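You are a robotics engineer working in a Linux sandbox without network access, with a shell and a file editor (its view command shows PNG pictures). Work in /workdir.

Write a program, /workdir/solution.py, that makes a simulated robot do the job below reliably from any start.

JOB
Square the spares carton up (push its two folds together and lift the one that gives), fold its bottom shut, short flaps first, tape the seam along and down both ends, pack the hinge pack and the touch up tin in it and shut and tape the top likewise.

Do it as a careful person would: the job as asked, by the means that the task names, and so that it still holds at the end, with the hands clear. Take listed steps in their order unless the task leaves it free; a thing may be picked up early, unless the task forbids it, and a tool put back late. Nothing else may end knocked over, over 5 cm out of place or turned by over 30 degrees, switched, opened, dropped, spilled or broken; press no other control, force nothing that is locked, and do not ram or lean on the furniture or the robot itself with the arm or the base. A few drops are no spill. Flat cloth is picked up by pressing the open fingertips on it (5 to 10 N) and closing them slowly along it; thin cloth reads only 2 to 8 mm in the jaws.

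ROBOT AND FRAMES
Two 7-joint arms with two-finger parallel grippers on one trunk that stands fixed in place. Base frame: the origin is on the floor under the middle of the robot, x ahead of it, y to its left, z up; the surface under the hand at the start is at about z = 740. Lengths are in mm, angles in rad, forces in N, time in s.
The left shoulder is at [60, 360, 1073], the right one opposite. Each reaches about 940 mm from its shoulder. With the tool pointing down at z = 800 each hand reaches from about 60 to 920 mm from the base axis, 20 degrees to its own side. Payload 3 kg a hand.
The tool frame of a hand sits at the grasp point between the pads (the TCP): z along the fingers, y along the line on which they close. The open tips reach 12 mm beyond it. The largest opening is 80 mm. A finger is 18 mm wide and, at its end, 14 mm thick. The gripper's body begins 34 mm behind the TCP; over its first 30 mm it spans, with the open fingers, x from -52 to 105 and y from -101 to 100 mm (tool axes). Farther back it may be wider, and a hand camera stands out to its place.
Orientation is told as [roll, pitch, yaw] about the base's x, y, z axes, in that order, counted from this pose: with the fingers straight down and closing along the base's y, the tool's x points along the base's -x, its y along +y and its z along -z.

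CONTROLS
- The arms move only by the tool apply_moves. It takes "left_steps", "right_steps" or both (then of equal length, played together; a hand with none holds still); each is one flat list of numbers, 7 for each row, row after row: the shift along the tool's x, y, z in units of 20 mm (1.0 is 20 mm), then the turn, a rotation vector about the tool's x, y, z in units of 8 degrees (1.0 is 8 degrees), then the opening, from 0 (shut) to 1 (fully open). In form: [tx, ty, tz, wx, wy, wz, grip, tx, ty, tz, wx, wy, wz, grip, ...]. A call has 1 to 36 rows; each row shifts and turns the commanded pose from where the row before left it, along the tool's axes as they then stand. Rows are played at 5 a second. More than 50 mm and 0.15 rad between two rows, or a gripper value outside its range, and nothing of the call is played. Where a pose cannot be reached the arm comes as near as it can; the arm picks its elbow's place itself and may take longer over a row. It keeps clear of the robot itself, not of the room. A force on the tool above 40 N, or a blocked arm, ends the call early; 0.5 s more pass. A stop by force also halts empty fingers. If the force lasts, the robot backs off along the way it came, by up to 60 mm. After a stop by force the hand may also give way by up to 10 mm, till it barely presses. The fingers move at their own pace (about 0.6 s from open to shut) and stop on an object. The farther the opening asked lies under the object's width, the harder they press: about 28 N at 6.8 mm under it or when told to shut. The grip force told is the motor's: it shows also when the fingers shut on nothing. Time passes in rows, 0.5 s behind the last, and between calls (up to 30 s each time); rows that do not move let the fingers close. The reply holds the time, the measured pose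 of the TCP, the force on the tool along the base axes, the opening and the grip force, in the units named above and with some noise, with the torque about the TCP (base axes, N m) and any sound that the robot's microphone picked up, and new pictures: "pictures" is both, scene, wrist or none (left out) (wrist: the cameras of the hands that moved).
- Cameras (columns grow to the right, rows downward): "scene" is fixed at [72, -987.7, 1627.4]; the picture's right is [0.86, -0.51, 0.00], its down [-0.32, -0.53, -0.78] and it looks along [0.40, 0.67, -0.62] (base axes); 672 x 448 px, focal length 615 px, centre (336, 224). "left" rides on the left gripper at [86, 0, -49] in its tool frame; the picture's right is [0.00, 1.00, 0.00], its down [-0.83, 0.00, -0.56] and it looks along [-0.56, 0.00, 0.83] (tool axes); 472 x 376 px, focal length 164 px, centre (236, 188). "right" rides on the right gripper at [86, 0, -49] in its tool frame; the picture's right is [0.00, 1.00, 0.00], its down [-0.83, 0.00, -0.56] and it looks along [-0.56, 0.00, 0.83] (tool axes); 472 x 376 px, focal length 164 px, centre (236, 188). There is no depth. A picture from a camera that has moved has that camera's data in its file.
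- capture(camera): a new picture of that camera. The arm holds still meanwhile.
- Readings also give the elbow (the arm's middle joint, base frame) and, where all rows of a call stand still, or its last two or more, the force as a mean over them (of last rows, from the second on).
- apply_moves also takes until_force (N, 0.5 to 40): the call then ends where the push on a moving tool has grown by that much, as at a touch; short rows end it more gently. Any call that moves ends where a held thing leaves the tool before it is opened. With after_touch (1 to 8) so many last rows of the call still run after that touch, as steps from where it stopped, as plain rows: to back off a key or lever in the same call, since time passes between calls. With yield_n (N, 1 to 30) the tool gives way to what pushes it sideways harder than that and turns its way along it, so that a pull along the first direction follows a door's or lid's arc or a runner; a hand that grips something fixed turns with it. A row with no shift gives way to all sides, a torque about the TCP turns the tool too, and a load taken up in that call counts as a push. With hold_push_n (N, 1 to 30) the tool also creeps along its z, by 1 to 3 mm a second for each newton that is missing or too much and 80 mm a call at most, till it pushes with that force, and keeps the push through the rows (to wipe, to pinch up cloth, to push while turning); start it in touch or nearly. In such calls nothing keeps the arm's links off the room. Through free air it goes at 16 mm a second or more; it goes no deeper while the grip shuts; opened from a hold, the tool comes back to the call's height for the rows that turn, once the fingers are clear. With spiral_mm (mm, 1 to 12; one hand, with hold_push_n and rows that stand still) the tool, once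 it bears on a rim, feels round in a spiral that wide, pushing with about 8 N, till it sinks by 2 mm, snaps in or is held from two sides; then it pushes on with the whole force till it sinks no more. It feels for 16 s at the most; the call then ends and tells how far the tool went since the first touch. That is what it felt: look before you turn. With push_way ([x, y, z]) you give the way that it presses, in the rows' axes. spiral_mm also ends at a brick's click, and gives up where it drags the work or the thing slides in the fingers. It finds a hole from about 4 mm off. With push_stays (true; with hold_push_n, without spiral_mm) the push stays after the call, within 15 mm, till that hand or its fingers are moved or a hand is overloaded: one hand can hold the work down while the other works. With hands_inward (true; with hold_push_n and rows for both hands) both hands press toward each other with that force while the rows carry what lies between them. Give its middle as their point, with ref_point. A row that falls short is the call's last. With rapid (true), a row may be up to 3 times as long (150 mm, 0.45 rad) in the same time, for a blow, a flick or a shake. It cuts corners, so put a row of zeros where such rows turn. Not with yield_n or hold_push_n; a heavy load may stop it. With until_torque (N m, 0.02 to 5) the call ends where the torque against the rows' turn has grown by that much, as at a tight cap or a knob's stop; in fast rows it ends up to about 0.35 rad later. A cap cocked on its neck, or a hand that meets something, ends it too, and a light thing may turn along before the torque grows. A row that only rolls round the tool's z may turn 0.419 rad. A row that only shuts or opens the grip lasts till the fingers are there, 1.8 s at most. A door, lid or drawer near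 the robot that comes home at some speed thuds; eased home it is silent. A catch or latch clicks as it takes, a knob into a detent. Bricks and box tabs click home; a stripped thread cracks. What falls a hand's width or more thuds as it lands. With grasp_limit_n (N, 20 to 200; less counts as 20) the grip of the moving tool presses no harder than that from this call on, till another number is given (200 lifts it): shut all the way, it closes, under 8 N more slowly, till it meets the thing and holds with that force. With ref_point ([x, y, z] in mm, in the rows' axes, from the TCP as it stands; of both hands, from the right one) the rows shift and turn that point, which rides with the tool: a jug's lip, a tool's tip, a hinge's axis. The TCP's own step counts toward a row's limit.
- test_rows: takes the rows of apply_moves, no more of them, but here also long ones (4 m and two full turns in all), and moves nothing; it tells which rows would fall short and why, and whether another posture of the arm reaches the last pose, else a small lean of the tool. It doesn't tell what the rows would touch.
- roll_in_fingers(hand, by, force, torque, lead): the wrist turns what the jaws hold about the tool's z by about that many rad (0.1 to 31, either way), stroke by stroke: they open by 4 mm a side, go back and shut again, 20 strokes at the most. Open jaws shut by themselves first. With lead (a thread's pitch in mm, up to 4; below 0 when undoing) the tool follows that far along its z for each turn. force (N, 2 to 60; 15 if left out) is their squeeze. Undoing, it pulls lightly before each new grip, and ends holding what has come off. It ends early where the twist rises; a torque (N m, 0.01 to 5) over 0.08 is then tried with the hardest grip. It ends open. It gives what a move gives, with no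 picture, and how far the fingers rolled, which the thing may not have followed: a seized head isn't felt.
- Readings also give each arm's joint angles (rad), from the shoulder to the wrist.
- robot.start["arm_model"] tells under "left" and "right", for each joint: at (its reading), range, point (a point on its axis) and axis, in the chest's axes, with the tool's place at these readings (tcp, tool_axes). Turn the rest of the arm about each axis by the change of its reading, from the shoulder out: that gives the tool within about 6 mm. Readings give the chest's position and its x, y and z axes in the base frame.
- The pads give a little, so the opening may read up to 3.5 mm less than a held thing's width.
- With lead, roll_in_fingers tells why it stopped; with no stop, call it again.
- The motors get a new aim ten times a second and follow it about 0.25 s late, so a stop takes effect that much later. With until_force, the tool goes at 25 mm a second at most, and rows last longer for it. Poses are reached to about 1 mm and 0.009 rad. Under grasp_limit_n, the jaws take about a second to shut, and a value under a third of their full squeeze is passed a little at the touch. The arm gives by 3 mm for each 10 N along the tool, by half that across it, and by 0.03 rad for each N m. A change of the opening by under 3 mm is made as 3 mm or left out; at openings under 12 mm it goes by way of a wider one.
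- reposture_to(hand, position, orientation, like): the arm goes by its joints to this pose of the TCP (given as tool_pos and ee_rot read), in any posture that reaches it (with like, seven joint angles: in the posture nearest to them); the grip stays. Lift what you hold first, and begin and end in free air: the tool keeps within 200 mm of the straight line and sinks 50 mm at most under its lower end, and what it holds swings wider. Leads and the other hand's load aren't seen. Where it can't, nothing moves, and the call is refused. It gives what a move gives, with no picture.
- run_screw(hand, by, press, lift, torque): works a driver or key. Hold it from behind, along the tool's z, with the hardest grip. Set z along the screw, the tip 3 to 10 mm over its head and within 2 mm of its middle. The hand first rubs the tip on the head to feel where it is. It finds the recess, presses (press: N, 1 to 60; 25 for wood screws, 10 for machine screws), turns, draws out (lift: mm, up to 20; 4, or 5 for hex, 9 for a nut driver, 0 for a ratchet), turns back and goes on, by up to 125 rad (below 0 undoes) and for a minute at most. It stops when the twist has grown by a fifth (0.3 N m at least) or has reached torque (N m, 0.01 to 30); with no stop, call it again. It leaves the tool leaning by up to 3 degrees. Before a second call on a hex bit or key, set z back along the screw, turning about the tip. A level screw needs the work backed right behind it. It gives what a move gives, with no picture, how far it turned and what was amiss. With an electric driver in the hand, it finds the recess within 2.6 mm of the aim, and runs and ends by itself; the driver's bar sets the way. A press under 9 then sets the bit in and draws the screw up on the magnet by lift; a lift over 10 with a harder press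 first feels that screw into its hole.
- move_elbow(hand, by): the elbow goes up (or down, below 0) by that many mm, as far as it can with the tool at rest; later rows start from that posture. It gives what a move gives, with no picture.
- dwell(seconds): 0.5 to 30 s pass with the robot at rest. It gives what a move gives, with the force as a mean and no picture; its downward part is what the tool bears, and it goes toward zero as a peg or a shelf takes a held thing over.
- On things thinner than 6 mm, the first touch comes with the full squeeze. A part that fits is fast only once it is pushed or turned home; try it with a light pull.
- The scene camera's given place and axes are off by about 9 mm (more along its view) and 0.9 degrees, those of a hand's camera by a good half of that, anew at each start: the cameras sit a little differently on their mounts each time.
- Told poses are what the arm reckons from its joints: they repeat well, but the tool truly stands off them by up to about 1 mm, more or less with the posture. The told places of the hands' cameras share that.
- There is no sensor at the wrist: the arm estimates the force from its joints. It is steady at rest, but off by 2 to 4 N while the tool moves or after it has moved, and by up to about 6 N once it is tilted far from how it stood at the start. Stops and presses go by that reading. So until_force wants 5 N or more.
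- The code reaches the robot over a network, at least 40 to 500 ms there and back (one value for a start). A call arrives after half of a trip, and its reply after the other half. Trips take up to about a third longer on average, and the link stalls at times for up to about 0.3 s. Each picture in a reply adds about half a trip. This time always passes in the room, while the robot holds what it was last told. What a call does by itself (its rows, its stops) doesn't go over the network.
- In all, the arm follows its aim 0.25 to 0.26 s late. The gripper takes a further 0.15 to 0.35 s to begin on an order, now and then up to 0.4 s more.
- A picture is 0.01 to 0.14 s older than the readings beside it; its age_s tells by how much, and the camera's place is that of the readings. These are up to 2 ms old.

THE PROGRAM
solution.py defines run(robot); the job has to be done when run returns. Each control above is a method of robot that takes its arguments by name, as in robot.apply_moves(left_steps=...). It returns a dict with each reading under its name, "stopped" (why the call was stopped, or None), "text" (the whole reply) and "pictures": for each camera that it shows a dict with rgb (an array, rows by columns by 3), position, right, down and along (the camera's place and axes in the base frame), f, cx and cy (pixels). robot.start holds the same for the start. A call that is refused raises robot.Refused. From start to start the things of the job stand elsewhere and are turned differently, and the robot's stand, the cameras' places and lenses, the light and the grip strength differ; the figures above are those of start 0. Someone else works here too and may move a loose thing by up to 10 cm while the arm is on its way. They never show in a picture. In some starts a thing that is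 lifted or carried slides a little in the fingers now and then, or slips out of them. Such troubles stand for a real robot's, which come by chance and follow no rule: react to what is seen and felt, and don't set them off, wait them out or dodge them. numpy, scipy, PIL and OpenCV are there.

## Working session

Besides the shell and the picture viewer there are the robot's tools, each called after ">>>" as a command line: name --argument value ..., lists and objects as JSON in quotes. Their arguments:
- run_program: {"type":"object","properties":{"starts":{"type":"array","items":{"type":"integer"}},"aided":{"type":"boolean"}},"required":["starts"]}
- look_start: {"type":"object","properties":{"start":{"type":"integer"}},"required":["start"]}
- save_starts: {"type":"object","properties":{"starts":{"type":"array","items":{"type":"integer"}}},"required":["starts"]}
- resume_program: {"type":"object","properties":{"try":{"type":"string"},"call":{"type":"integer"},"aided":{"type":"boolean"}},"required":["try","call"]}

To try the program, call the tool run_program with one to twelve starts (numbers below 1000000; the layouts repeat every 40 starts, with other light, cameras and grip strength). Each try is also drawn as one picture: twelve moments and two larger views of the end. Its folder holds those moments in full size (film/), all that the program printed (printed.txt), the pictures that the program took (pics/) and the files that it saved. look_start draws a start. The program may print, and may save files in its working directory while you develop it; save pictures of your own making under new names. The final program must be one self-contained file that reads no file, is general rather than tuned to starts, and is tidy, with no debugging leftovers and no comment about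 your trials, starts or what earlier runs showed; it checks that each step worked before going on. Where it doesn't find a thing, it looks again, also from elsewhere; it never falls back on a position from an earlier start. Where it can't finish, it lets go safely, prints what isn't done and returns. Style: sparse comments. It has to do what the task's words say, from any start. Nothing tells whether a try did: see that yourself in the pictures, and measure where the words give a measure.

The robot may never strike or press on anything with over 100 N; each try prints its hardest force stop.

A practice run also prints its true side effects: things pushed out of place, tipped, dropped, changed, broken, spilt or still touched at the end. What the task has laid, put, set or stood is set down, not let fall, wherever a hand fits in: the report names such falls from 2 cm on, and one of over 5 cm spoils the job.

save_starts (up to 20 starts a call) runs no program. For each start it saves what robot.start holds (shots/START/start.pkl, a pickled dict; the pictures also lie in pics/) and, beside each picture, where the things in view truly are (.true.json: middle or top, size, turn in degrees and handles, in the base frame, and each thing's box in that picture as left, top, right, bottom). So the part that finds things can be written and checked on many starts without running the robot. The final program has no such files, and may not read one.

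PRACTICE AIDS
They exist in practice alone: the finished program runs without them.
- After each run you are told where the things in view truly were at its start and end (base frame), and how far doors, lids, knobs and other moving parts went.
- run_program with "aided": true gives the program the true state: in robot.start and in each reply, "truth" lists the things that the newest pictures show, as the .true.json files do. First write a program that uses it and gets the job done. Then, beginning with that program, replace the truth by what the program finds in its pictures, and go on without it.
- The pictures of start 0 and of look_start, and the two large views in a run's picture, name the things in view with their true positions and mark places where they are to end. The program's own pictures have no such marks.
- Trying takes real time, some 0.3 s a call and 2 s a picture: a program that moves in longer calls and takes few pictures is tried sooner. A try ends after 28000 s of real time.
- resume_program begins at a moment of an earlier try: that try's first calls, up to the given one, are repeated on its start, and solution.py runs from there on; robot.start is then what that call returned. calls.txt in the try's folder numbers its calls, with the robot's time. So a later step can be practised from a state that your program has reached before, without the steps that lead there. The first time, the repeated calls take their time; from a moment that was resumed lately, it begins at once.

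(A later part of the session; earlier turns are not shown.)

```bash
cd /workdir; cat src/a_base.py src/b_shapes.py src/d_arms.py src/e_site.py
```

```text
"""Squares up the spares carton, tapes its bottom, packs it and tapes its top.

Lengths are in mm and angles in degrees, in the base frame unless said otherwise.
"""
import collections
import functools
import itertools
import re

import cv2
import numpy as np
from scipy.spatial.transform import Rotation

TABLE = 740.0
HANDS = ("left", "right")
X, Y, Z = np.eye(3)
DOWN = np.diag([-1.0, 1.0, -1.0])


class Trouble(Exception):
    """A step did not work."""


def vec(*values):
    return np.array(values, float)


def sin(angle):
    return np.sin(np.radians(angle))


def cos(angle):
    return np.cos(np.radians(angle))


def rot(axis, angle):
    x, y, z = axis
    cross = np.array([[0, -z, y], [z, 0, -x], [-y, x, 0]])
    return np.eye(3) + sin(angle) * cross + (1 - cos(angle)) * cross @ cross


def wrap(angle, period=360):
    return (angle + period / 2) % period - period / 2


def ramp(value, zero, one):
    return np.clip((value - zero) / (one - zero), 0, 1)


def block(xs, ys, zs):
    return np.array(list(itertools.product(xs, ys, zs)), float)


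def drum(x, y, radius, zs):
    return np.array([(x + radius * cos(a), y + radius * sin(a), z) for a in range(0, 360, 15) for z in zs])


# ---------------------------------------------------------------- the things

class Thing:
    """Convex parts with a colour each, and the figures that place them on the table."""

    def __init__(self, name, parts=(), period=360):
        self.name, self.parts, self.period = name, parts, period
        self.x = self.y = self.yaw = 0.0

    def at(self, x=0.0, y=0.0, z=0.0):
        return vec(self.x, self.y, TABLE) + rot(Z, self.yaw) @ vec(x, y, z)

    def shape(self):
        return self.parts

    def solids(self):
        turn, origin = rot(Z, self.yaw), self.at()
        return [(colour, corners @ turn.T + origin) for colour, corners in self.shape()]


class Carton(Thing):
    """Own axes: x along the long walls, y across them, z toward the bottom flaps."""

    LENGTH, WIDTH, CARD, FLAP = 200.0, 140.0, 3.5, 70.0
    SHORT_HINGE, LONG_HINGE = 44.0, 48.0
    RESTS = {"side": rot(X, 90), "top": np.eye(3), "end": rot(Y, 90), "bottom": rot(Y, 180)}

    def __init__(self):
        super().__init__("spares carton", period=180)
        self.rest, self.corner = "side", 2.0
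        self.bottom_short = self.bottom_long = self.top_short = self.top_long = 0.0
        self.long_skew = 0.0

    def panels(self):
        along = vec(self.LENGTH / 2, 0, 0)
        across = self.WIDTH / 2 * vec(cos(self.corner), sin(self.corner), 0)
        panels = []
        for middle, half, skew in ((-across, along, 1), (along, across, 0), (across, -along, -1), (-along, -across, 0)):
            size = np.linalg.norm(half)
            axes = np.array([half / size, np.cross(half / size, Z), Z])
            hinge = self.LONG_HINGE if skew else self.SHORT_HINGE
            folds = (self.bottom_long, self.top_long) if skew else (self.bottom_short, self.top_short)
            panels.append(middle + block((-size, size), (0, self.CARD), (-hinge, hinge)) @ axes)
            flap = block((3 - size, size - 3), (-self.CARD / 2, self.CARD / 2), (0, self.FLAP))
            for end, fold in zip((1, -1), folds):
                fold += skew * self.long_skew * (end * self.RESTS[self.rest][2, 2] > 0.5)
                folded = flap @ rot(X, fold).T + vec(0, self.CARD / 2, hinge)
                panels.append(middle + folded * vec(1, 1, end) @ axes)
        return np.array(panels) @ self.RESTS[self.rest].T

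    def shape(self):
        panels = self.panels()
        return [("card", panel) for panel in panels - panels[..., 2].min() * Z]

    def middle(self):
        return self.at(z=-self.panels()[..., 2].min())


def hinge_pack():
    return Thing("hinge pack", [("pack", block((-24.7, 24.7), (-44.5, 44.5), (0, 38.5)))], period=180)


def touch_up_tin():
    return Thing("touch up tin", [("tin", drum(0, 0, 28, (0, 56)))], period=15)


def tape_gun():
    return Thing("tape gun", [("blue", block((-57, 70), (-10, 10), (14, 44))),
                              ("orange", drum(130.4, 26.6, 54, (4.5, 53.5))),
                              (None, block((66, 247), (-46, -5), (0, 58)))])


# ---------------------------------------------------------------- moving

SHOULDERS = {"left": vec(60, 360, 1073), "right": vec(60, -360, 1073)}
REACH = 780


def pointing_down(yaw):
    return rot(Z, yaw) @ DOWN


def inward(tilt):
    """A hand on the +y side, its fingers leaning from straight down toward -y, its camera on the outside."""
    return rot(X, -tilt) @ pointing_down(-90)


def tip_at(point, axes, opening, tip=(0, 0, 0)):
    """The waypoint that brings tip, given in the tool's frame, to point."""
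    return point - axes @ vec(*tip), axes, opening


def placed(origin, yaw, waypoint):
    point, axes, opening = waypoint
    return origin + rot(Z, yaw) @ point, rot(Z, yaw) @ axes, opening


def within_reach(hand, point):
    """The nearest point that a hand which points down gets to."""
    outward = (point - SHOULDERS[hand]) * (1, 1, 0)
    return point - outward * max(0, 1 - REACH / np.linalg.norm(outward))


class Arms:
    """Moves the hands through waypoints, each a position, the tool's axes and an opening."""

    def __init__(self, robot):
        self.robot, self.reply = robot, robot.start
        self.aim = {hand: (*self.pose(hand), 1.0) for hand in HANDS}
        self.heard = []

    def pose(self, hand):
        axes = Rotation.from_euler("xyz", self.reply[hand + "_ee_rot"]).as_matrix() @ DOWN
        return vec(*self.reply[hand + "_tool_pos"]), axes

    def force(self, hand):
        return vec(*self.reply[hand + "_wrist_force"])

    def width(self, hand):
        return self.reply[hand + "_gripper_width"]

    def solids(self, hand):
        point, axes = self.pose(hand)
        half = self.width(hand) / 2
        finger = np.r_[block((-12, 12), (half - 5, half + 18), [15]), block((-14, 14), (half + 8, half + 50), [-34])]
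        body = block((-30, 26), (-101, 101), (-80, -31))
        return [corners @ axes.T + point for corners in (finger, finger * (1, -1, 1), body)]

    def rows(self, paths, step, turn):
        aim = dict(self.aim)
        for waypoints in zip(*paths.values()):
            goals = dict(zip(paths, waypoints))
            shift = {hand: goals[hand][0] - aim[hand][0] for hand in goals}
            spin = {hand: Rotation.from_matrix(aim[hand][1].T @ goals[hand][1]).as_rotvec() for hand in goals}
            count = int(max(max(np.linalg.norm(shift[hand]) / step, np.degrees(np.linalg.norm(spin[hand])) / turn)
                            for hand in goals) - 1e-6) + 1
            for _ in range(count):
                row = {}
                for hand, (_, _, opening) in goals.items():
                    point, axes, _ = aim[hand]
                    row[hand] = [*(axes.T @ shift[hand] / count / 20), *(np.degrees(spin[hand]) / count / 8), opening]
                    turned = axes @ Rotation.from_rotvec(spin[hand] / count).as_matrix()
                    aim[hand] = point + shift[hand] / count, turned, opening
                yield row, dict(aim)

    def move(self, left=None, right=None, step=40.0, turn=7.5, pictures="none", **options):
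        """Returns False if it ended at a touch that was asked for."""
        paths = {hand: path for hand, path in zip(HANDS, (left, right)) if path}
        rows = list(self.rows(paths, step, turn))
        while rows:
            batch, rows = rows[:36], rows[36:]
            steps = {hand + "_steps": [float(value) for row, _ in batch for value in row[hand]] for hand in paths}
            self.reply = self.robot.apply_moves(**steps, **options, pictures="none" if rows else pictures)
            self.aim = batch[-1][1]
            for sounds in re.findall(r"heard: (.*)", self.reply["text"]):
                self.heard += re.findall(r"\w+", sounds)
            stop = self.reply["stopped"]
            short = max(np.linalg.norm(self.pose(hand)[0] - self.aim[hand][0]) for hand in paths)
            if stop or ("out of reach" in self.reply["text"] and short > 12):
                self.aim.update({hand: (*self.pose(hand), self.aim[hand][2]) for hand in paths})
                if stop and "as much as was asked" in stop:
                    return False
                raise Trouble(stop or "a pose was out of reach")
        return True

    def shift(self, step=40.0, **moves):
        shifts = {hand: moves.pop(hand) for hand in HANDS if hand in moves}
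        paths = {hand: [(self.aim[hand][0] + by, *self.aim[hand][1:])] for hand, by in shifts.items()}
        return self.move(step=step, **paths, **moves)

    def grip(self, hand, opening, **options):
        self.move(**{hand: [(*self.aim[hand][:2], opening)]}, **options)

    def opposed(self, origin, yaw, path, **options):
        """The left hand follows path about origin, the right hand the same path half a turn round."""
        return self.move(left=[placed(origin, yaw, waypoint) for waypoint in path],
                         right=[placed(origin, yaw + 180, waypoint) for waypoint in path], **options)


# ---------------------------------------------------------------- room on the table

class Site:
    """Chooses where the carton is turned, squared and worked on, and where the contents wait."""

    FRONT = 510
    FINGERS = [block((-12, 12), (-58, 58), [0])]
    BODY = [block((-31, 31), (-101, 101), [0]), block((-109, 52), (-20, 20), [0])]

    def __init__(self, views, carton, gun, contents):
        plan = Plan(views)
        solid = (plan.share("table", 2) < 0.3) & (plan.share("table", 12) < 0.3)
        solid &= ~Plan.covered([c for thing in (carton, *contents) for _, c in thing.solids()], 12)
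        solid = cv2.morphologyEx(solid.astype(np.uint8), cv2.MORPH_OPEN, np.ones((3, 3), np.uint8)) > 0
        self.bare = ~solid & ~Plan.covered([corners for _, corners in gun.solids()])
        self.standing = ~self.bare & (Plan.POINTS[..., 0] > self.FRONT)
        self.tall = self.standing & (plan.share("table", 62) < 0.3)

        gun_side = max(corners[:, 1].max() for _, corners in gun.solids())
        self.bench = vec(595, max(-35, gun_side + 245), TABLE)
        self.squaring = vec(630, max(-100, gun_side + 295), TABLE)

        flat = block((-170, 170), (-118, 118), [0])
        turning = [flat @ rot(Z, -90 + share * wrap(carton.yaw + 90)).T for share in np.linspace(1, 0, 25)]
        sweep = cv2.dilate(Plan.stamp(turning), np.ones((7, 7), np.uint8)).astype(np.float32)
        cost = 20 * cv2.filter2D(self.standing.astype(np.float32), -1, sweep) + 1000 * (Plan.POINTS[..., 0] < 550)
        cost += Plan.distance(carton.at()) + 1.1 * Plan.distance(self.squaring)
        self.pivot = Plan.POINTS[np.unravel_index(np.argmin(cost), cost.shape)]

        ways = [np.r_[turning[0] + carton.at(), turning[0] + self.pivot],
                np.r_[turning[-1] + self.pivot, turning[-1] + self.squaring]]
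        self.needed = Plan.covered(ways + [corners + self.pivot for corners in turning], 15) | Plan.covered([
            self.squaring + block((-125, 125), (-250, 250), [0]), self.squaring + block((-40, 40), (-325, 325), [0]),
            self.bench + block((-300, 195), (-200, 200), [0]), self.bench + block((-55, 95), (-250, 250), [0])])

    def hand_room(self, yaw, neighbour):
        """How far a hand that points down at this yaw stays from other things, for each place."""
        low = self.standing | Plan.covered([corners for _, corners in neighbour.solids()])
        return np.minimum(cv2.erode(Plan.room(~low), Plan.stamp(self.FINGERS, yaw)),
                          cv2.erode(Plan.room(~self.tall), Plan.stamp(self.BODY, yaw)))

    def best_yaw(self, thing, yaws, neighbour):
        column, row = np.round(Plan.cells(thing.at())).astype(int)
        return max(yaws, key=lambda yaw: min(self.hand_room(yaw, neighbour)[row, column], 20) - abs(yaw + 70) / 20)

    def in_the_way(self, thing):
        return (self.needed & Plan.covered([corners for _, corners in thing.solids()])).any()

    def waiting_place(self, thing, neighbour):
        """Where to set the thing aside, and the yaw of the hand there."""
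        other = Plan.covered([corners for _, corners in neighbour.solids()], 20)
        room = Plan.room(self.bare & ~self.needed & ~other)
        options = []
        for yaw in (-135, -90, -45, 0):
            own = cv2.erode(room, Plan.stamp([corners for _, corners in thing.shape()], yaw + 90))
            merit = np.minimum(np.minimum(own, self.hand_room(yaw, neighbour)), 22) - Plan.distance(thing.at()) / 40
            merit[(Plan.distance(SHOULDERS["left"]) > REACH) | (Plan.POINTS[..., 1] < self.bench[1])] = -np.inf
            cell = np.unravel_index(np.argmax(merit), merit.shape)
            options.append((merit[cell], yaw, Plan.POINTS[cell]))
        _, yaw, place = max(options, key=lambda option: option[0])
        return place, yaw
```

```bash
cd /workdir; cat src/f_job.py
```

```text
# ---------------------------------------------------------------- the job

LEADING_EDGE = (-9, 0, 12)
TRAILING_EDGE = (9, 0, 12)
GENTLE = 20


class Worker:
    """Looks for the things, and picks them up and puts them down."""

    SURVEY = ((560, 420, 1080, 0), (520, 180, 1050, 0), (600, 130, 1080, 90), (700, 200, 1020, 160), (650, 380, 1060, 90))

    def __init__(self, robot):
        self.arms = Arms(robot)
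        self.cameras = {hand: Camera() for hand in HANDS}
        self.carton, self.pack, self.tin, self.gun = Carton(), hinge_pack(), touch_up_tin(), tape_gun()
        self.site = None

    def views(self):
        pictures = self.arms.reply["pictures"]
        return [View(self.cameras[hand], pictures[hand], self.arms.solids(hand)) for hand in HANDS if hand in pictures]

    def survey(self):
        views = []
        for x, y, z, yaw in self.SURVEY:
            self.arms.move(left=[(vec(x, y, z), pointing_down(-yaw), 1)] * 2,
                           right=[(vec(x, -y, z), pointing_down(yaw), 1)] * 2, pictures="wrist")
            views += self.views()
        mounts = []
        for camera in self.cameras.values():
            learn_tint(camera, [view for view in views if view.camera is camera])
            mounts += [(camera, name, spread) for name, spread in Camera.SPREAD.items()]
        carton = self.carton
        vars(carton).update(next(Plan(views).likely_places(carton)))
        if fit([carton], pose_figures(carton) + mounts, views)[0] < FOUND:
            raise Trouble("the flat carton was not found")
        as_found = slots_show(carton, views)
        carton.yaw += 180
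        if slots_show(carton, views) < as_found:
            carton.yaw -= 180
        fit([carton], pose_figures(carton) + mounts, views)
        things = [carton, self.pack, self.tin, self.gun]
        for thing in things[1:]:
            if locate(thing, views) < FOUND:
                raise Trouble(f"the {thing.name} was not found")
        fit(things, [figure for thing in things for figure in pose_figures(thing)] + mounts, views, (3, 2, 2))
        self.site = Site(views, carton, self.gun, (self.pack, self.tin))

    def see_carton(self, guesses=({},), **others):
        """Takes both hands above the carton and fits it."""
        height = max(corners[:, 2].max() for _, corners in self.carton.solids()) - TABLE
        above = self.carton.at(z=240 + 0.45 * height)
        for aside, apart, yaw in ((vec(0, 0, 0), 125, 0), (vec(-70, 0, 30), 170, 30), (vec(20, 0, 60), 230, -20)):
            paths = {hand: [(within_reach(hand, above + aside + side * apart * Y), pointing_down(side * (yaw - 90)), 1)] * 2
                     for hand, side in zip(HANDS, (1, -1))}
            self.arms.move(**paths, pictures="wrist")
            if locate(self.carton, self.views(), guesses, **others) >= FOUND:
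                return self.carton
        raise Trouble("the carton was not found")

    def resting(self, hand):
        side = 1 if hand == "left" else -1
        return self.site.bench + vec(-35, 300 * side, 320), pointing_down(-90 * side), 1

    def hover(self, hand, thing, grasp):
        """Follows the thing till it is seen to lie under the hand; grasp() gives the pose to take it in."""
        misses = iter((vec(-40, 0, 110), vec(20, 70, 130), vec(20, -70, 130)))
        aside = vec(0, 0, 0)
        for _ in range(8):
            point, axes = grasp()
            self.arms.move(**{hand: [(point + aside + 130 * Z, axes, 1)] * 2}, pictures="wrist")
            if locate(thing, self.views()) < FOUND:
                aside = next(misses, aside)
            elif aside.any() or np.linalg.norm(grasp()[0] - point) > 12:
                aside = vec(0, 0, 0)
            else:
                return grasp()
        raise Trouble(f"the {thing.name} was not found")

    def grasp_of(self, thing):
        if thing is self.pack:
            return thing.at(z=39), pointing_down(wrap(thing.yaw - 20, 180) - 70)
        return thing.at(z=52), pointing_down(self.site.best_yaw(thing, range(-160, 21, 15), self.pack))

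    def check_held(self, hand, thing, width):
        if abs(self.arms.width(hand) - width) > 4:
            raise Trouble(f"the {thing.name} is not in the hand")

    def pick(self, thing):
        """Lifts the pack or the tin with the left hand; returns how far it reaches below the grasp point."""
        arms, width = self.arms, np.ptp(thing.shape()[0][1][:, 0])
        point, axes = self.grasp_of(thing)
        arms.move(left=[(within_reach("left", vec(*point[:2], arms.aim["left"][0][2])), axes, 1)], right=[self.resting("right")])
        point, axes = self.hover("left", thing, lambda: self.grasp_of(thing))
        arms.move(left=[(point + 40 * Z, axes, 1)], step=25)
        if not arms.move(left=[(point, axes, 1)], step=5, until_force=10):
            raise Trouble(f"something is in the way of the {thing.name}")
        arms.grip("left", 0, grasp_limit_n=GENTLE)
        self.check_held("left", thing, width)
        arms.shift(left=15 * Z, step=4)
        self.check_held("left", thing, width)
        return point[2] - TABLE

    def set_aside(self, thing):
        arms = self.arms
        neighbour = self.pack if thing is self.tin else self.tin
        below = self.pick(thing)
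        place, yaw = self.site.waiting_place(thing, neighbour)
        arms.shift(left=55 * Z, step=15)
        arms.move(left=[(place + (below + up) * Z, pointing_down(yaw), 0) for up in (70, 15)], step=20)
        arms.shift(left=-15 * Z, step=4)
        arms.grip("left", 1)
        thing.x, thing.y, thing.yaw = place[0], place[1], yaw + 90
        self.hover("left", thing, lambda: self.grasp_of(thing))


class Job(Worker):
    def slide_flat(self):
        """Presses on the flat carton and slides it toward where it can be squared."""
        carton = self.carton
        turn = wrap(-90 - carton.yaw)
        shift = (self.site.pivot if abs(turn) > 8 else self.site.squaring) - carton.at()
        turn = np.clip(turn, -70, 70) if np.linalg.norm(shift) < 30 else 0

        def pressing(hand, share, height, out=95):
            yaw = (share - 0.5) * turn + 180 * (hand == "right")
            return placed(carton.at(z=height) + share * shift, yaw, (out * Y, inward(0), 0.6))

        able = [hand for hand in HANDS if np.allclose(within_reach(hand, pressing(hand, 0, 0)[0]), pressing(hand, 0, 0)[0])]
        hands, out = (HANDS, 95) if len(able) == 2 else (["left" if carton.y > 0 else "right"], 0)

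        def go(stages, step):
            self.arms.move(**{hand: [pressing(hand, *stage, out) if hand in hands else self.resting(hand) for stage in stages]
                              for hand in HANDS}, step=step)

        go([(0, 100), (0, 40)], 40)
        go([(0, 20)], 5)
        go([(share, 20) for share in np.linspace(0.1, 1, 10)], 8)
        go([(1, 60)], 15)
        carton.x, carton.y, carton.yaw = carton.x + shift[0], carton.y + shift[1], carton.yaw + turn

    def square(self):
        """Pushes the folds together, lifts the right one and takes it past upright, as the card springs back."""
        arms, carton = self.arms, self.carton
        origin, yaw = carton.at(-170), carton.yaw + 90

        def folds(*stages):
            return {"left": [placed(origin, yaw, tip_at(left, inward(tilt), 0.3, LEADING_EDGE))
                             for left, tilt, _ in stages],
                    "right": [placed(origin, yaw, tip_at(right, rot(Z, 180) @ inward(8), 0.3, LEADING_EDGE))
                              for _, _, right in stages]}

        def flat(squeeze, left_up=0, right_up=0):
            return vec(0, -squeeze, 3 + left_up), 8, vec(0, squeeze - 340, 9 + right_up)

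        def opened(corner):
            tilt, squeeze = np.clip(corner - 50, 8, 32), np.interp(corner, (22, 35, 50), (6, 3, 2))
            return (vec(0, -squeeze, 3.5 + max(0, 18 * sin(tilt) - 2.5)), tilt,
                    vec(0, squeeze - 200 - 140 * cos(corner), 3.5 + 140 * sin(corner)))

        arms.move(**folds(flat(-10, 90, 90), flat(-10, 15, 15)))
        for squeeze in (9.5, 12, 14.5):
            arms.move(**folds(flat(-10), flat(-5)), step=5)
            idle = arms.force("left") - arms.force("right")
            arms.move(**folds(flat(squeeze)), step=2)
            arms.move(**folds(flat(squeeze, 0, 12)), step=3)
            if (arms.force("left") - arms.force("right") - idle)[1] > 14:
                break
            arms.move(**folds(flat(-10, 0, 15)), step=6)
        else:
            raise Trouble("the fold does not lift")
        arms.shift(right=vec(0, 2, 24), step=3)
        point, axes = arms.pose("left")
        origin[1] = (point + axes @ LEADING_EDGE)[1]
        arms.move(**folds(*map(opened, (22, 26, *range(30, 111, 5), 105, 100, 95, 90))), step=6)
        arms.shift(right=vec(0, -15, 15), step=3)
        arms.shift(left=vec(0, 30, 80), right=vec(0, -60, 20), step=10)
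        arms.shift(left=vec(0, 0, 100), right=vec(0, 0, 50))
        carton.corner = 80
        carton.x, carton.y, _ = origin + rot(Z, yaw) @ vec(0, -112, 0)

    def tip_up(self, flap, depth):
        """Pinches the level upper flap at flap and stands the carton up over its far edge, on the bench."""
        arms, carton = self.arms, self.carton
        askew = wrap(carton.yaw, 90)
        ahead = rot(Z, askew) @ X
        edge = carton.at() + ahead * max(((corners - carton.at()) @ ahead).max() for _, corners in carton.solids())
        level = rot(Y, -90) @ inward(0)
        offset = rot(Z, -askew) @ (flap - edge)

        def rolled(angle):
            pivot = edge + (self.site.bench - depth / 2 * X - edge) * angle / 90 + min(angle, 90 - angle, 6) * Z
            return placed(pivot, askew * (1 - angle / 90), (rot(Y, angle) @ offset, rot(Y, angle) @ level, 0))

        arms.move(left=[(flap + vec(-70, 20, 80), inward(0), 0.7)], right=[self.resting("right")])
        arms.move(left=[placed(flap, askew, (-55 * X, level, 0.7))])
        arms.shift(left=55 * ahead, step=14)
        arms.grip("left", 0, grasp_limit_n=GENTLE)
        if arms.width("left") < 1.5:
            raise Trouble("the flap is not in the hand")
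        arms.move(left=[rolled(angle) for angle in range(5, 91, 5)])
        arms.grip("left", 0.5)
        arms.shift(left=60 * Z)
        carton.x, carton.y, _ = self.site.bench
        carton.yaw -= askew

    def stand_on_top_flaps(self):
        carton = self.carton
        self.tip_up(carton.at(70 * cos(carton.corner), -102, 5.25 + 140 * sin(carton.corner)), 145)
        carton.rest = "top"

    def rim(self):
        """The middle of the upper short creases, and the turn that takes the base's y along the seam."""
        return self.carton.middle() + Carton.SHORT_HINGE * Z, wrap(self.carton.yaw + 90, 180)

    def fold_short_flaps(self, end):
        def finger(out, up, tilt=77):
            return tip_at(vec(0, out, up), inward(tilt), 0.6, TRAILING_EDGE)

        def folding(angle, radius):
            return finger(101.75 - radius * sin(angle) + 2 * cos(angle), radius * cos(angle) + 2 * sin(angle))

        arms, rim = self.arms, self.rim()
        arms.opposed(*rim, [finger(150, 120, 20), finger(125, 45)])
        arms.opposed(*rim, [folding(*stage) for stage in ((-8, 42), (10, 42), (30, 42), (50, 40), (70, 38), (90, 36))], step=6)
        arms.opposed(*rim, [finger(66, 20), finger(72, 50), finger(125, 60)], step=10)
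        arms.opposed(*rim, [finger(150, 120, 20)])
        vars(self.carton).update({"corner": 89, end + "_short": 45})

    def fold_long_flaps(self, end):
        """One finger of each hand holds a short flap down while the other draws a long flap in over it."""
        def inner(out, up, roll=0, opening=1.0, tilt=77, aside=0):
            return tip_at(vec(aside, out, up), inward(tilt) @ rot(Z, roll), opening, (9, -40 * opening - 14, 12))

        arms, rim = self.arms, self.rim()
        arms.opposed(*rim, [inner(150, 120, tilt=20), inner(125, 55, aside=8)])
        arms.opposed(*rim, [inner(77, 45, aside=8), inner(77, 30), inner(70, 14), inner(67, -2), inner(67, -2, 20)], step=6)
        closing = np.linspace(1, 0.2, 21)
        arms.opposed(*rim, [inner(67, -2, np.interp(o, (0.6, 0.75, 0.9, 1), (45, 42, 35, 20)), o) for o in closing], step=1.5)
        arms.opposed(*rim, [inner(67, -2, 45, o) for o in np.linspace(0.25, 0.8, 9)], step=1.5)
        arms.opposed(*rim, [inner(67, 20, 45, 0.8), inner(125, 25, 45, 0.8)], step=7)
        arms.opposed(*rim, [inner(150, 120, tilt=20, aside=-50)])
        vars(self.carton).update({"corner": 90, end + "_short": 88, end + "_long": 33, "long_skew": 0})

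    def crease_long_flaps(self, end):
        def outer(out, aside, up, roll, tilt=77):
            return tip_at(vec(aside, out, up), inward(tilt) @ rot(Z, roll), 1, (9, 40, 12))

        arms, rim = self.arms, self.rim()
        arms.opposed(*rim, [outer(150, 48, 120, 0, 20), outer(125, 48, 75, -25)])
        arms.opposed(*rim, [outer(72, 48, 75, -25)], step=15)
        arms.opposed(*rim, [outer(72, 46, 40, -25), outer(72, 42, 22, -20), outer(72, 40, 4, 0)], step=5)
        arms.opposed(*rim, [outer(72, 40, 80, 0)], step=8)
        arms.opposed(*rim, [outer(150, 40, 120, 0, 20)])
        vars(self.carton).update({end + "_long": 42, "long_skew": 0})
        self.creased.append(end)

    def turn_seam_ahead(self):
        """Holds the carton between the hands by its ends and turns it till the seam points at the robot."""
        arms, carton = self.arms, self.carton
        start, askew = self.rim()
        start = start - 30 * Z
        finish = vec(*self.site.bench[:2], start[2])
        quarter = 90 if finish[1] < 0 else -90

        def ends(*stages):
            return {hand: [placed(start + (finish - start) * min(1, 4 * share), askew + (quarter - askew) * share + half_turn,
                                  tip_at(vec(0, out, up), inward(15), 0.9, LEADING_EDGE)) for share, out, up in stages]
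                    for hand, half_turn in zip(HANDS, (0, 180))}

        arms.move(**ends((0, 135, 110), (0, 120, 0)))
        arms.move(**ends((0, 99, 0), (0, 99, 8)), step=4)
        arms.move(**ends(*[(share, 99, 8) for share in np.linspace(0, 1, 31)]), step=15)
        arms.move(**ends((1, 99, 0), (1, 111, 0)), step=4)
        arms.move(**ends((1, 111, 30)), step=10)
        arms.move(**ends((1, 111, 110), (0.7, 118, 130), (0.35, 130, 150)))
        carton.x, carton.y, carton.yaw = finish[0], finish[1], 0

    # -------- taping

    GUN_GRASP = vec(50, 0, 27)
    ROLLER = vec(235, -33.5, 29)

    def take_gun(self):
        arms, gun = self.arms, self.gun
        arms.move(right=[self.resting("right")])
        point, axes = self.hover("right", gun, lambda: (gun.at(*self.GUN_GRASP), pointing_down(wrap(gun.yaw))))
        arms.move(right=[(point + 50 * Z, axes, 0.7)], step=25)
        if not arms.move(right=[(point, axes, 0.7)], step=5, until_force=12):
            raise Trouble("something is in the way of the tape gun")
        arms.grip("right", 0, grasp_limit_n=200)
        arms.shift(right=40 * Z, step=6)
        self.check_held("right", gun, 22)
        arms.shift(right=220 * Z, step=25)
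        return point, axes

    def tape(self, end):
        """Runs the tape up the far end, along the seam and down the near end, while the left hand holds the flaps."""
        arms, carton = self.arms, self.carton
        point, axes = self.take_gun()
        top, yaw = self.rim()[0] + 5.75 * Z, wrap(carton.yaw, 180)

        def roller(ahead, up, pitch, aside=0):
            gun = rot(Y, pitch) @ rot(X, 90)
            return placed(top, yaw, (vec(ahead, aside, up) - gun @ (self.ROLLER - self.GUN_GRASP), gun @ DOWN, 0))

        def on_flaps(up, opening=1.0):
            return placed(top, yaw, tip_at(vec(-75, 0, up), rot(Z, 90) @ inward(30), opening, TRAILING_EDGE))

        def on_side(up, ahead=-20, aside=55):
            return placed(top, yaw, tip_at(vec(ahead, aside, up), inward(35), 1, TRAILING_EDGE))

        arms.move(left=[on_flaps(80)])
        arms.move(left=[on_flaps(-3)], step=6)
        arms.move(left=[on_flaps(-7, 0.6)], step=2)
        arms.move(right=[roller(120, 100, 45, -200), roller(135, 40, 100), roller(130, -50, 100)])
        arms.heard.clear()
        for ahead in (109, 107, 105):
            arms.move(right=[roller(ahead, -50, 100)], step=3)
            if "rip" in arms.heard:
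                break
        corner = [roller(102 + 7 * cos(angle), 7 * sin(angle), 100) for angle in (30, 60, 90)]
        arms.move(right=[roller(ahead, 0, 100)], step=5)
        arms.move(right=corner + [roller(70, 7, 95), roller(30, 7, 90)], step=5)
        arms.move(left=[on_flaps(60, 0.6)], step=10)
        arms.move(left=[on_side(90, -130, 160), on_side(40)])
        arms.move(left=[on_side(-7)], step=6)
        arms.move(right=[roller(-30, 7, 70), roller(-101, 7, 35)], step=8)
        arms.move(right=[roller(-116, 7, 35), roller(-116, -13, 35)], step=5)
        before = arms.heard.count("rip")
        for ahead in np.arange(-110, -103, 1.5):
            arms.move(right=[roller(ahead, -13, 35)], step=2)
            if arms.heard.count("rip") > before:
                break
        arms.move(right=[roller(ahead + 1, -18, 35), roller(ahead + 1, -58, 35)], step=3)
        for pitch in (43, 47, 51, 55):
            arms.move(right=[roller(-110, -58, pitch)], step=5)
            if "snap" in arms.heard:
                break
        print("tape", arms.heard.count("rip"), arms.heard[-1:])
        arms.move(right=[roller(-140, -55, 47), roller(-140, 60, 47)], step=15)
        arms.move(left=[on_side(60)], step=10)
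        arms.move(right=[roller(-40, 60, 47, -300), (point + 150 * Z, axes, 0), (point + 20 * Z, axes, 0)])
        arms.move(right=[(point, axes, 0)], step=4)
        arms.grip("right", 0.7)
        arms.shift(right=150 * Z)
        arms.move(right=[self.resting("right")])
        vars(carton).update({end + "_short": 90, end + "_long": 90, "long_skew": 0})
        self.taped.append(end)

    def lay_on_end(self):
        """Holds the carton between the hands by its long walls and rolls it away from the robot."""
        arms, carton = self.arms, self.carton
        askew = wrap(carton.yaw, 180)
        start = carton.middle() + rot(Z, askew) @ vec(-40, 0, 27)
        finish = self.site.bench + vec(35, 0, 144)

        def sides(*stages):
            return {hand: [placed(start + (finish - start) * roll / 90 + up * Z, askew * (1 - roll / 90),
                                  tip_at(side * out * Y, rot(Y, roll) @ rot(Z, 90 - 90 * side) @ inward(90), 0.8, (0, 0, 12)))
                           for roll, out, up in stages] for hand, side in zip(HANDS, (1, -1))}

        arms.opposed(start, askew, [(vec(0, 135, 80), inward(30), 0.8)])
        arms.move(**sides((0, 100, 0), (0, 80, 0)))
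        arms.move(**sides((0, 68, 0)), step=3)
        arms.move(**sides(*[(roll, 68, 10 + 144 * (sin(roll) + cos(roll) - 1)) for roll in range(0, 91, 5)]), step=12)
        arms.move(**sides((90, 68, 0), (90, 80, 0)), step=3)
        arms.move(**sides((90, 130, 20)))
        arms.opposed(finish, 0, [(vec(0, 180, 120), inward(30), 0.8)])
        carton.rest, carton.yaw = "end", 0
        carton.x, carton.y, _ = finish - 27 * X

    def stand_on_bottom(self):
        self.tip_up(self.carton.at(-98, 0, 205.25), 207)
        self.carton.rest = "bottom"

    def long_flap_push(self, angle, radius, tilt, edge, side):
        point = vec(0, 71.75, 4) + rot(X, angle) @ vec(0, 2 * side, radius)
        return tip_at(point, inward(tilt), 0.8, edge)

    def spread_long_flaps(self):
        origin, yaw = self.rim()[0], wrap(self.carton.yaw, 180)
        self.arms.opposed(origin, yaw, [tip_at(vec(0, out, up), inward(20), 0.8, TRAILING_EDGE)
                                        for out, up in ((100, 115), (58, 104), (58, 49))], step=20)
        self.arms.opposed(origin, yaw, [self.long_flap_push(-angle, 50, 20, TRAILING_EDGE, -1) for angle in range(10, 71, 10)], step=5)
        self.arms.opposed(origin, yaw, [tip_at(vec(0, 100, 95), inward(10), 0.8, TRAILING_EDGE)], step=8)
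        self.carton.top_long = -33

    def put_in(self, thing, along, yaw):
        arms, carton = self.arms, self.carton
        below = self.pick(thing)
        askew = wrap(carton.yaw, 180)
        place = carton.at() + along * rot(Z, askew) @ X
        arms.shift(left=170 * Z, step=25)
        arms.move(left=[(place + up * Z, pointing_down(askew + yaw), 0) for up in (185 + below, 125)], step=25)
        arms.shift(left=-45 * Z, step=6)
        arms.shift(left=-8 * Z, step=2)
        arms.grip("left", 0.85)
        arms.shift(left=130 * Z, step=15)
        self.waiting.remove(thing)

    def raise_long_flaps(self):
        origin, yaw = self.rim()[0], wrap(self.carton.yaw, 180)

        def finger(out, up, tilt):
            return tip_at(vec(0, out, up), inward(tilt), 0.8, LEADING_EDGE)

        self.arms.opposed(origin, yaw, [finger(135, 105, 5), finger(135, 54, 5)], step=20)
        self.arms.opposed(origin, yaw, [finger(90, 54, 10), finger(70, 52, 15), finger(66, 52, 20)], step=6)
        self.arms.opposed(origin, yaw, [finger(95, 54, 20), finger(110, 100, 10)], step=10)
        self.carton.top_long = -6

    def turn_seam_across(self):
        """Pinches the far short flap and swings the packed carton a quarter turn about its middle."""
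        arms, carton = self.arms, self.carton
        start, askew = self.rim()[0], wrap(carton.yaw, 180)
        finish = vec(*self.site.bench[:2], start[2])

        def flap(share, up, opening):
            return placed(start + (finish - start) * share, askew + (90 - askew) * share, (vec(101.75, 0, up), inward(0), opening))

        arms.move(left=[flap(0, 130, 0.6)], right=[self.resting("right")])
        arms.move(left=[flap(0, 54, 0.6)], step=20)
        arms.grip("left", 0, grasp_limit_n=GENTLE)
        arms.move(left=[flap(share, 57, 0) for share in np.linspace(0, 1, 31)], step=15)
        arms.move(left=[flap(1, 54, 0)])
        arms.grip("left", 0.5)
        arms.shift(left=70 * Z)
        carton.x, carton.y, carton.yaw = finish[0], finish[1], carton.yaw - askew + 90

    def open_end(self):
        return "top" if self.taped else "bottom"

    def look(self):
        carton = self.carton
        figures = {"corner": 10} if carton.corner > 5 and not self.taped else {}
        upper = {"top": "bottom", "bottom": "top"}.get(carton.rest)
        if upper:
            figures.update({upper + "_short": 10, upper + "_long": 20, "long_skew": 10})
        self.see_carton(**figures)

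    def next_step(self):
        """The step that the state last seen calls for."""
        carton, end = self.carton, self.open_end()
        for thing in self.waiting[::-1]:
            if carton.corner < 50 and self.site.in_the_way(thing):
                return self.set_aside, thing
        if carton.corner < 50:
            ready = abs(wrap(carton.yaw + 90)) < 4 and np.linalg.norm(carton.at() - self.site.squaring) < 14
            return (self.square if ready else self.slide_flat),
        if carton.rest == "side":
            return self.stand_on_top_flaps,
        if end == "top" and carton.rest != "bottom":
            return (self.lay_on_end if carton.rest == "top" else self.stand_on_bottom),
        short, long = getattr(carton, end + "_short"), getattr(carton, end + "_long")
        if end == "top" and self.waiting:
            if long > -20:
                return self.spread_long_flaps,
            return (self.put_in, self.pack, -42, -179.5) if self.pack in self.waiting else (self.put_in, self.tin, 42, 0)
        if long < -16:
            return self.raise_long_flaps,
        across = abs(wrap(carton.yaw, 180)) > 45
        if long < 20 and not across:
            return self.turn_seam_across,
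        if long < 20:
            return (self.fold_short_flaps if short < 25 else self.fold_long_flaps), end
        if across and end not in self.creased:
            return self.crease_long_flaps, end
        if across:
            return self.turn_seam_ahead,
        return self.tape, end

    def let_go(self):
        arms = self.arms
        arms.move(**{hand: [(*arms.aim[hand][:2], max(0.9, arms.aim[hand][2]))] for hand in HANDS})
        arms.shift(step=15, **{hand: Z * np.clip(1040 - arms.aim[hand][0][2], 0, 160) for hand in HANDS})

    def do(self):
        self.waiting, self.taped, self.creased = [self.pack, self.tin], [], []
        self.survey()
        tries = collections.Counter()
        while "top" not in self.taped:
            step, *what = self.next_step()
            tries[step, *what] += 1
            if tries[step, *what] > (8 if step == self.slide_flat else 3):
                raise Trouble(f"{step.__name__} does not work")
            try:
                step(*what)
            except Trouble as trouble:
                print(f"{step.__name__}: {trouble}")
                if "limit" in str(trouble) or "reach" in str(trouble):
                    raise
                self.let_go()
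            self.look()


def run(robot):
    Job(robot).do()
```

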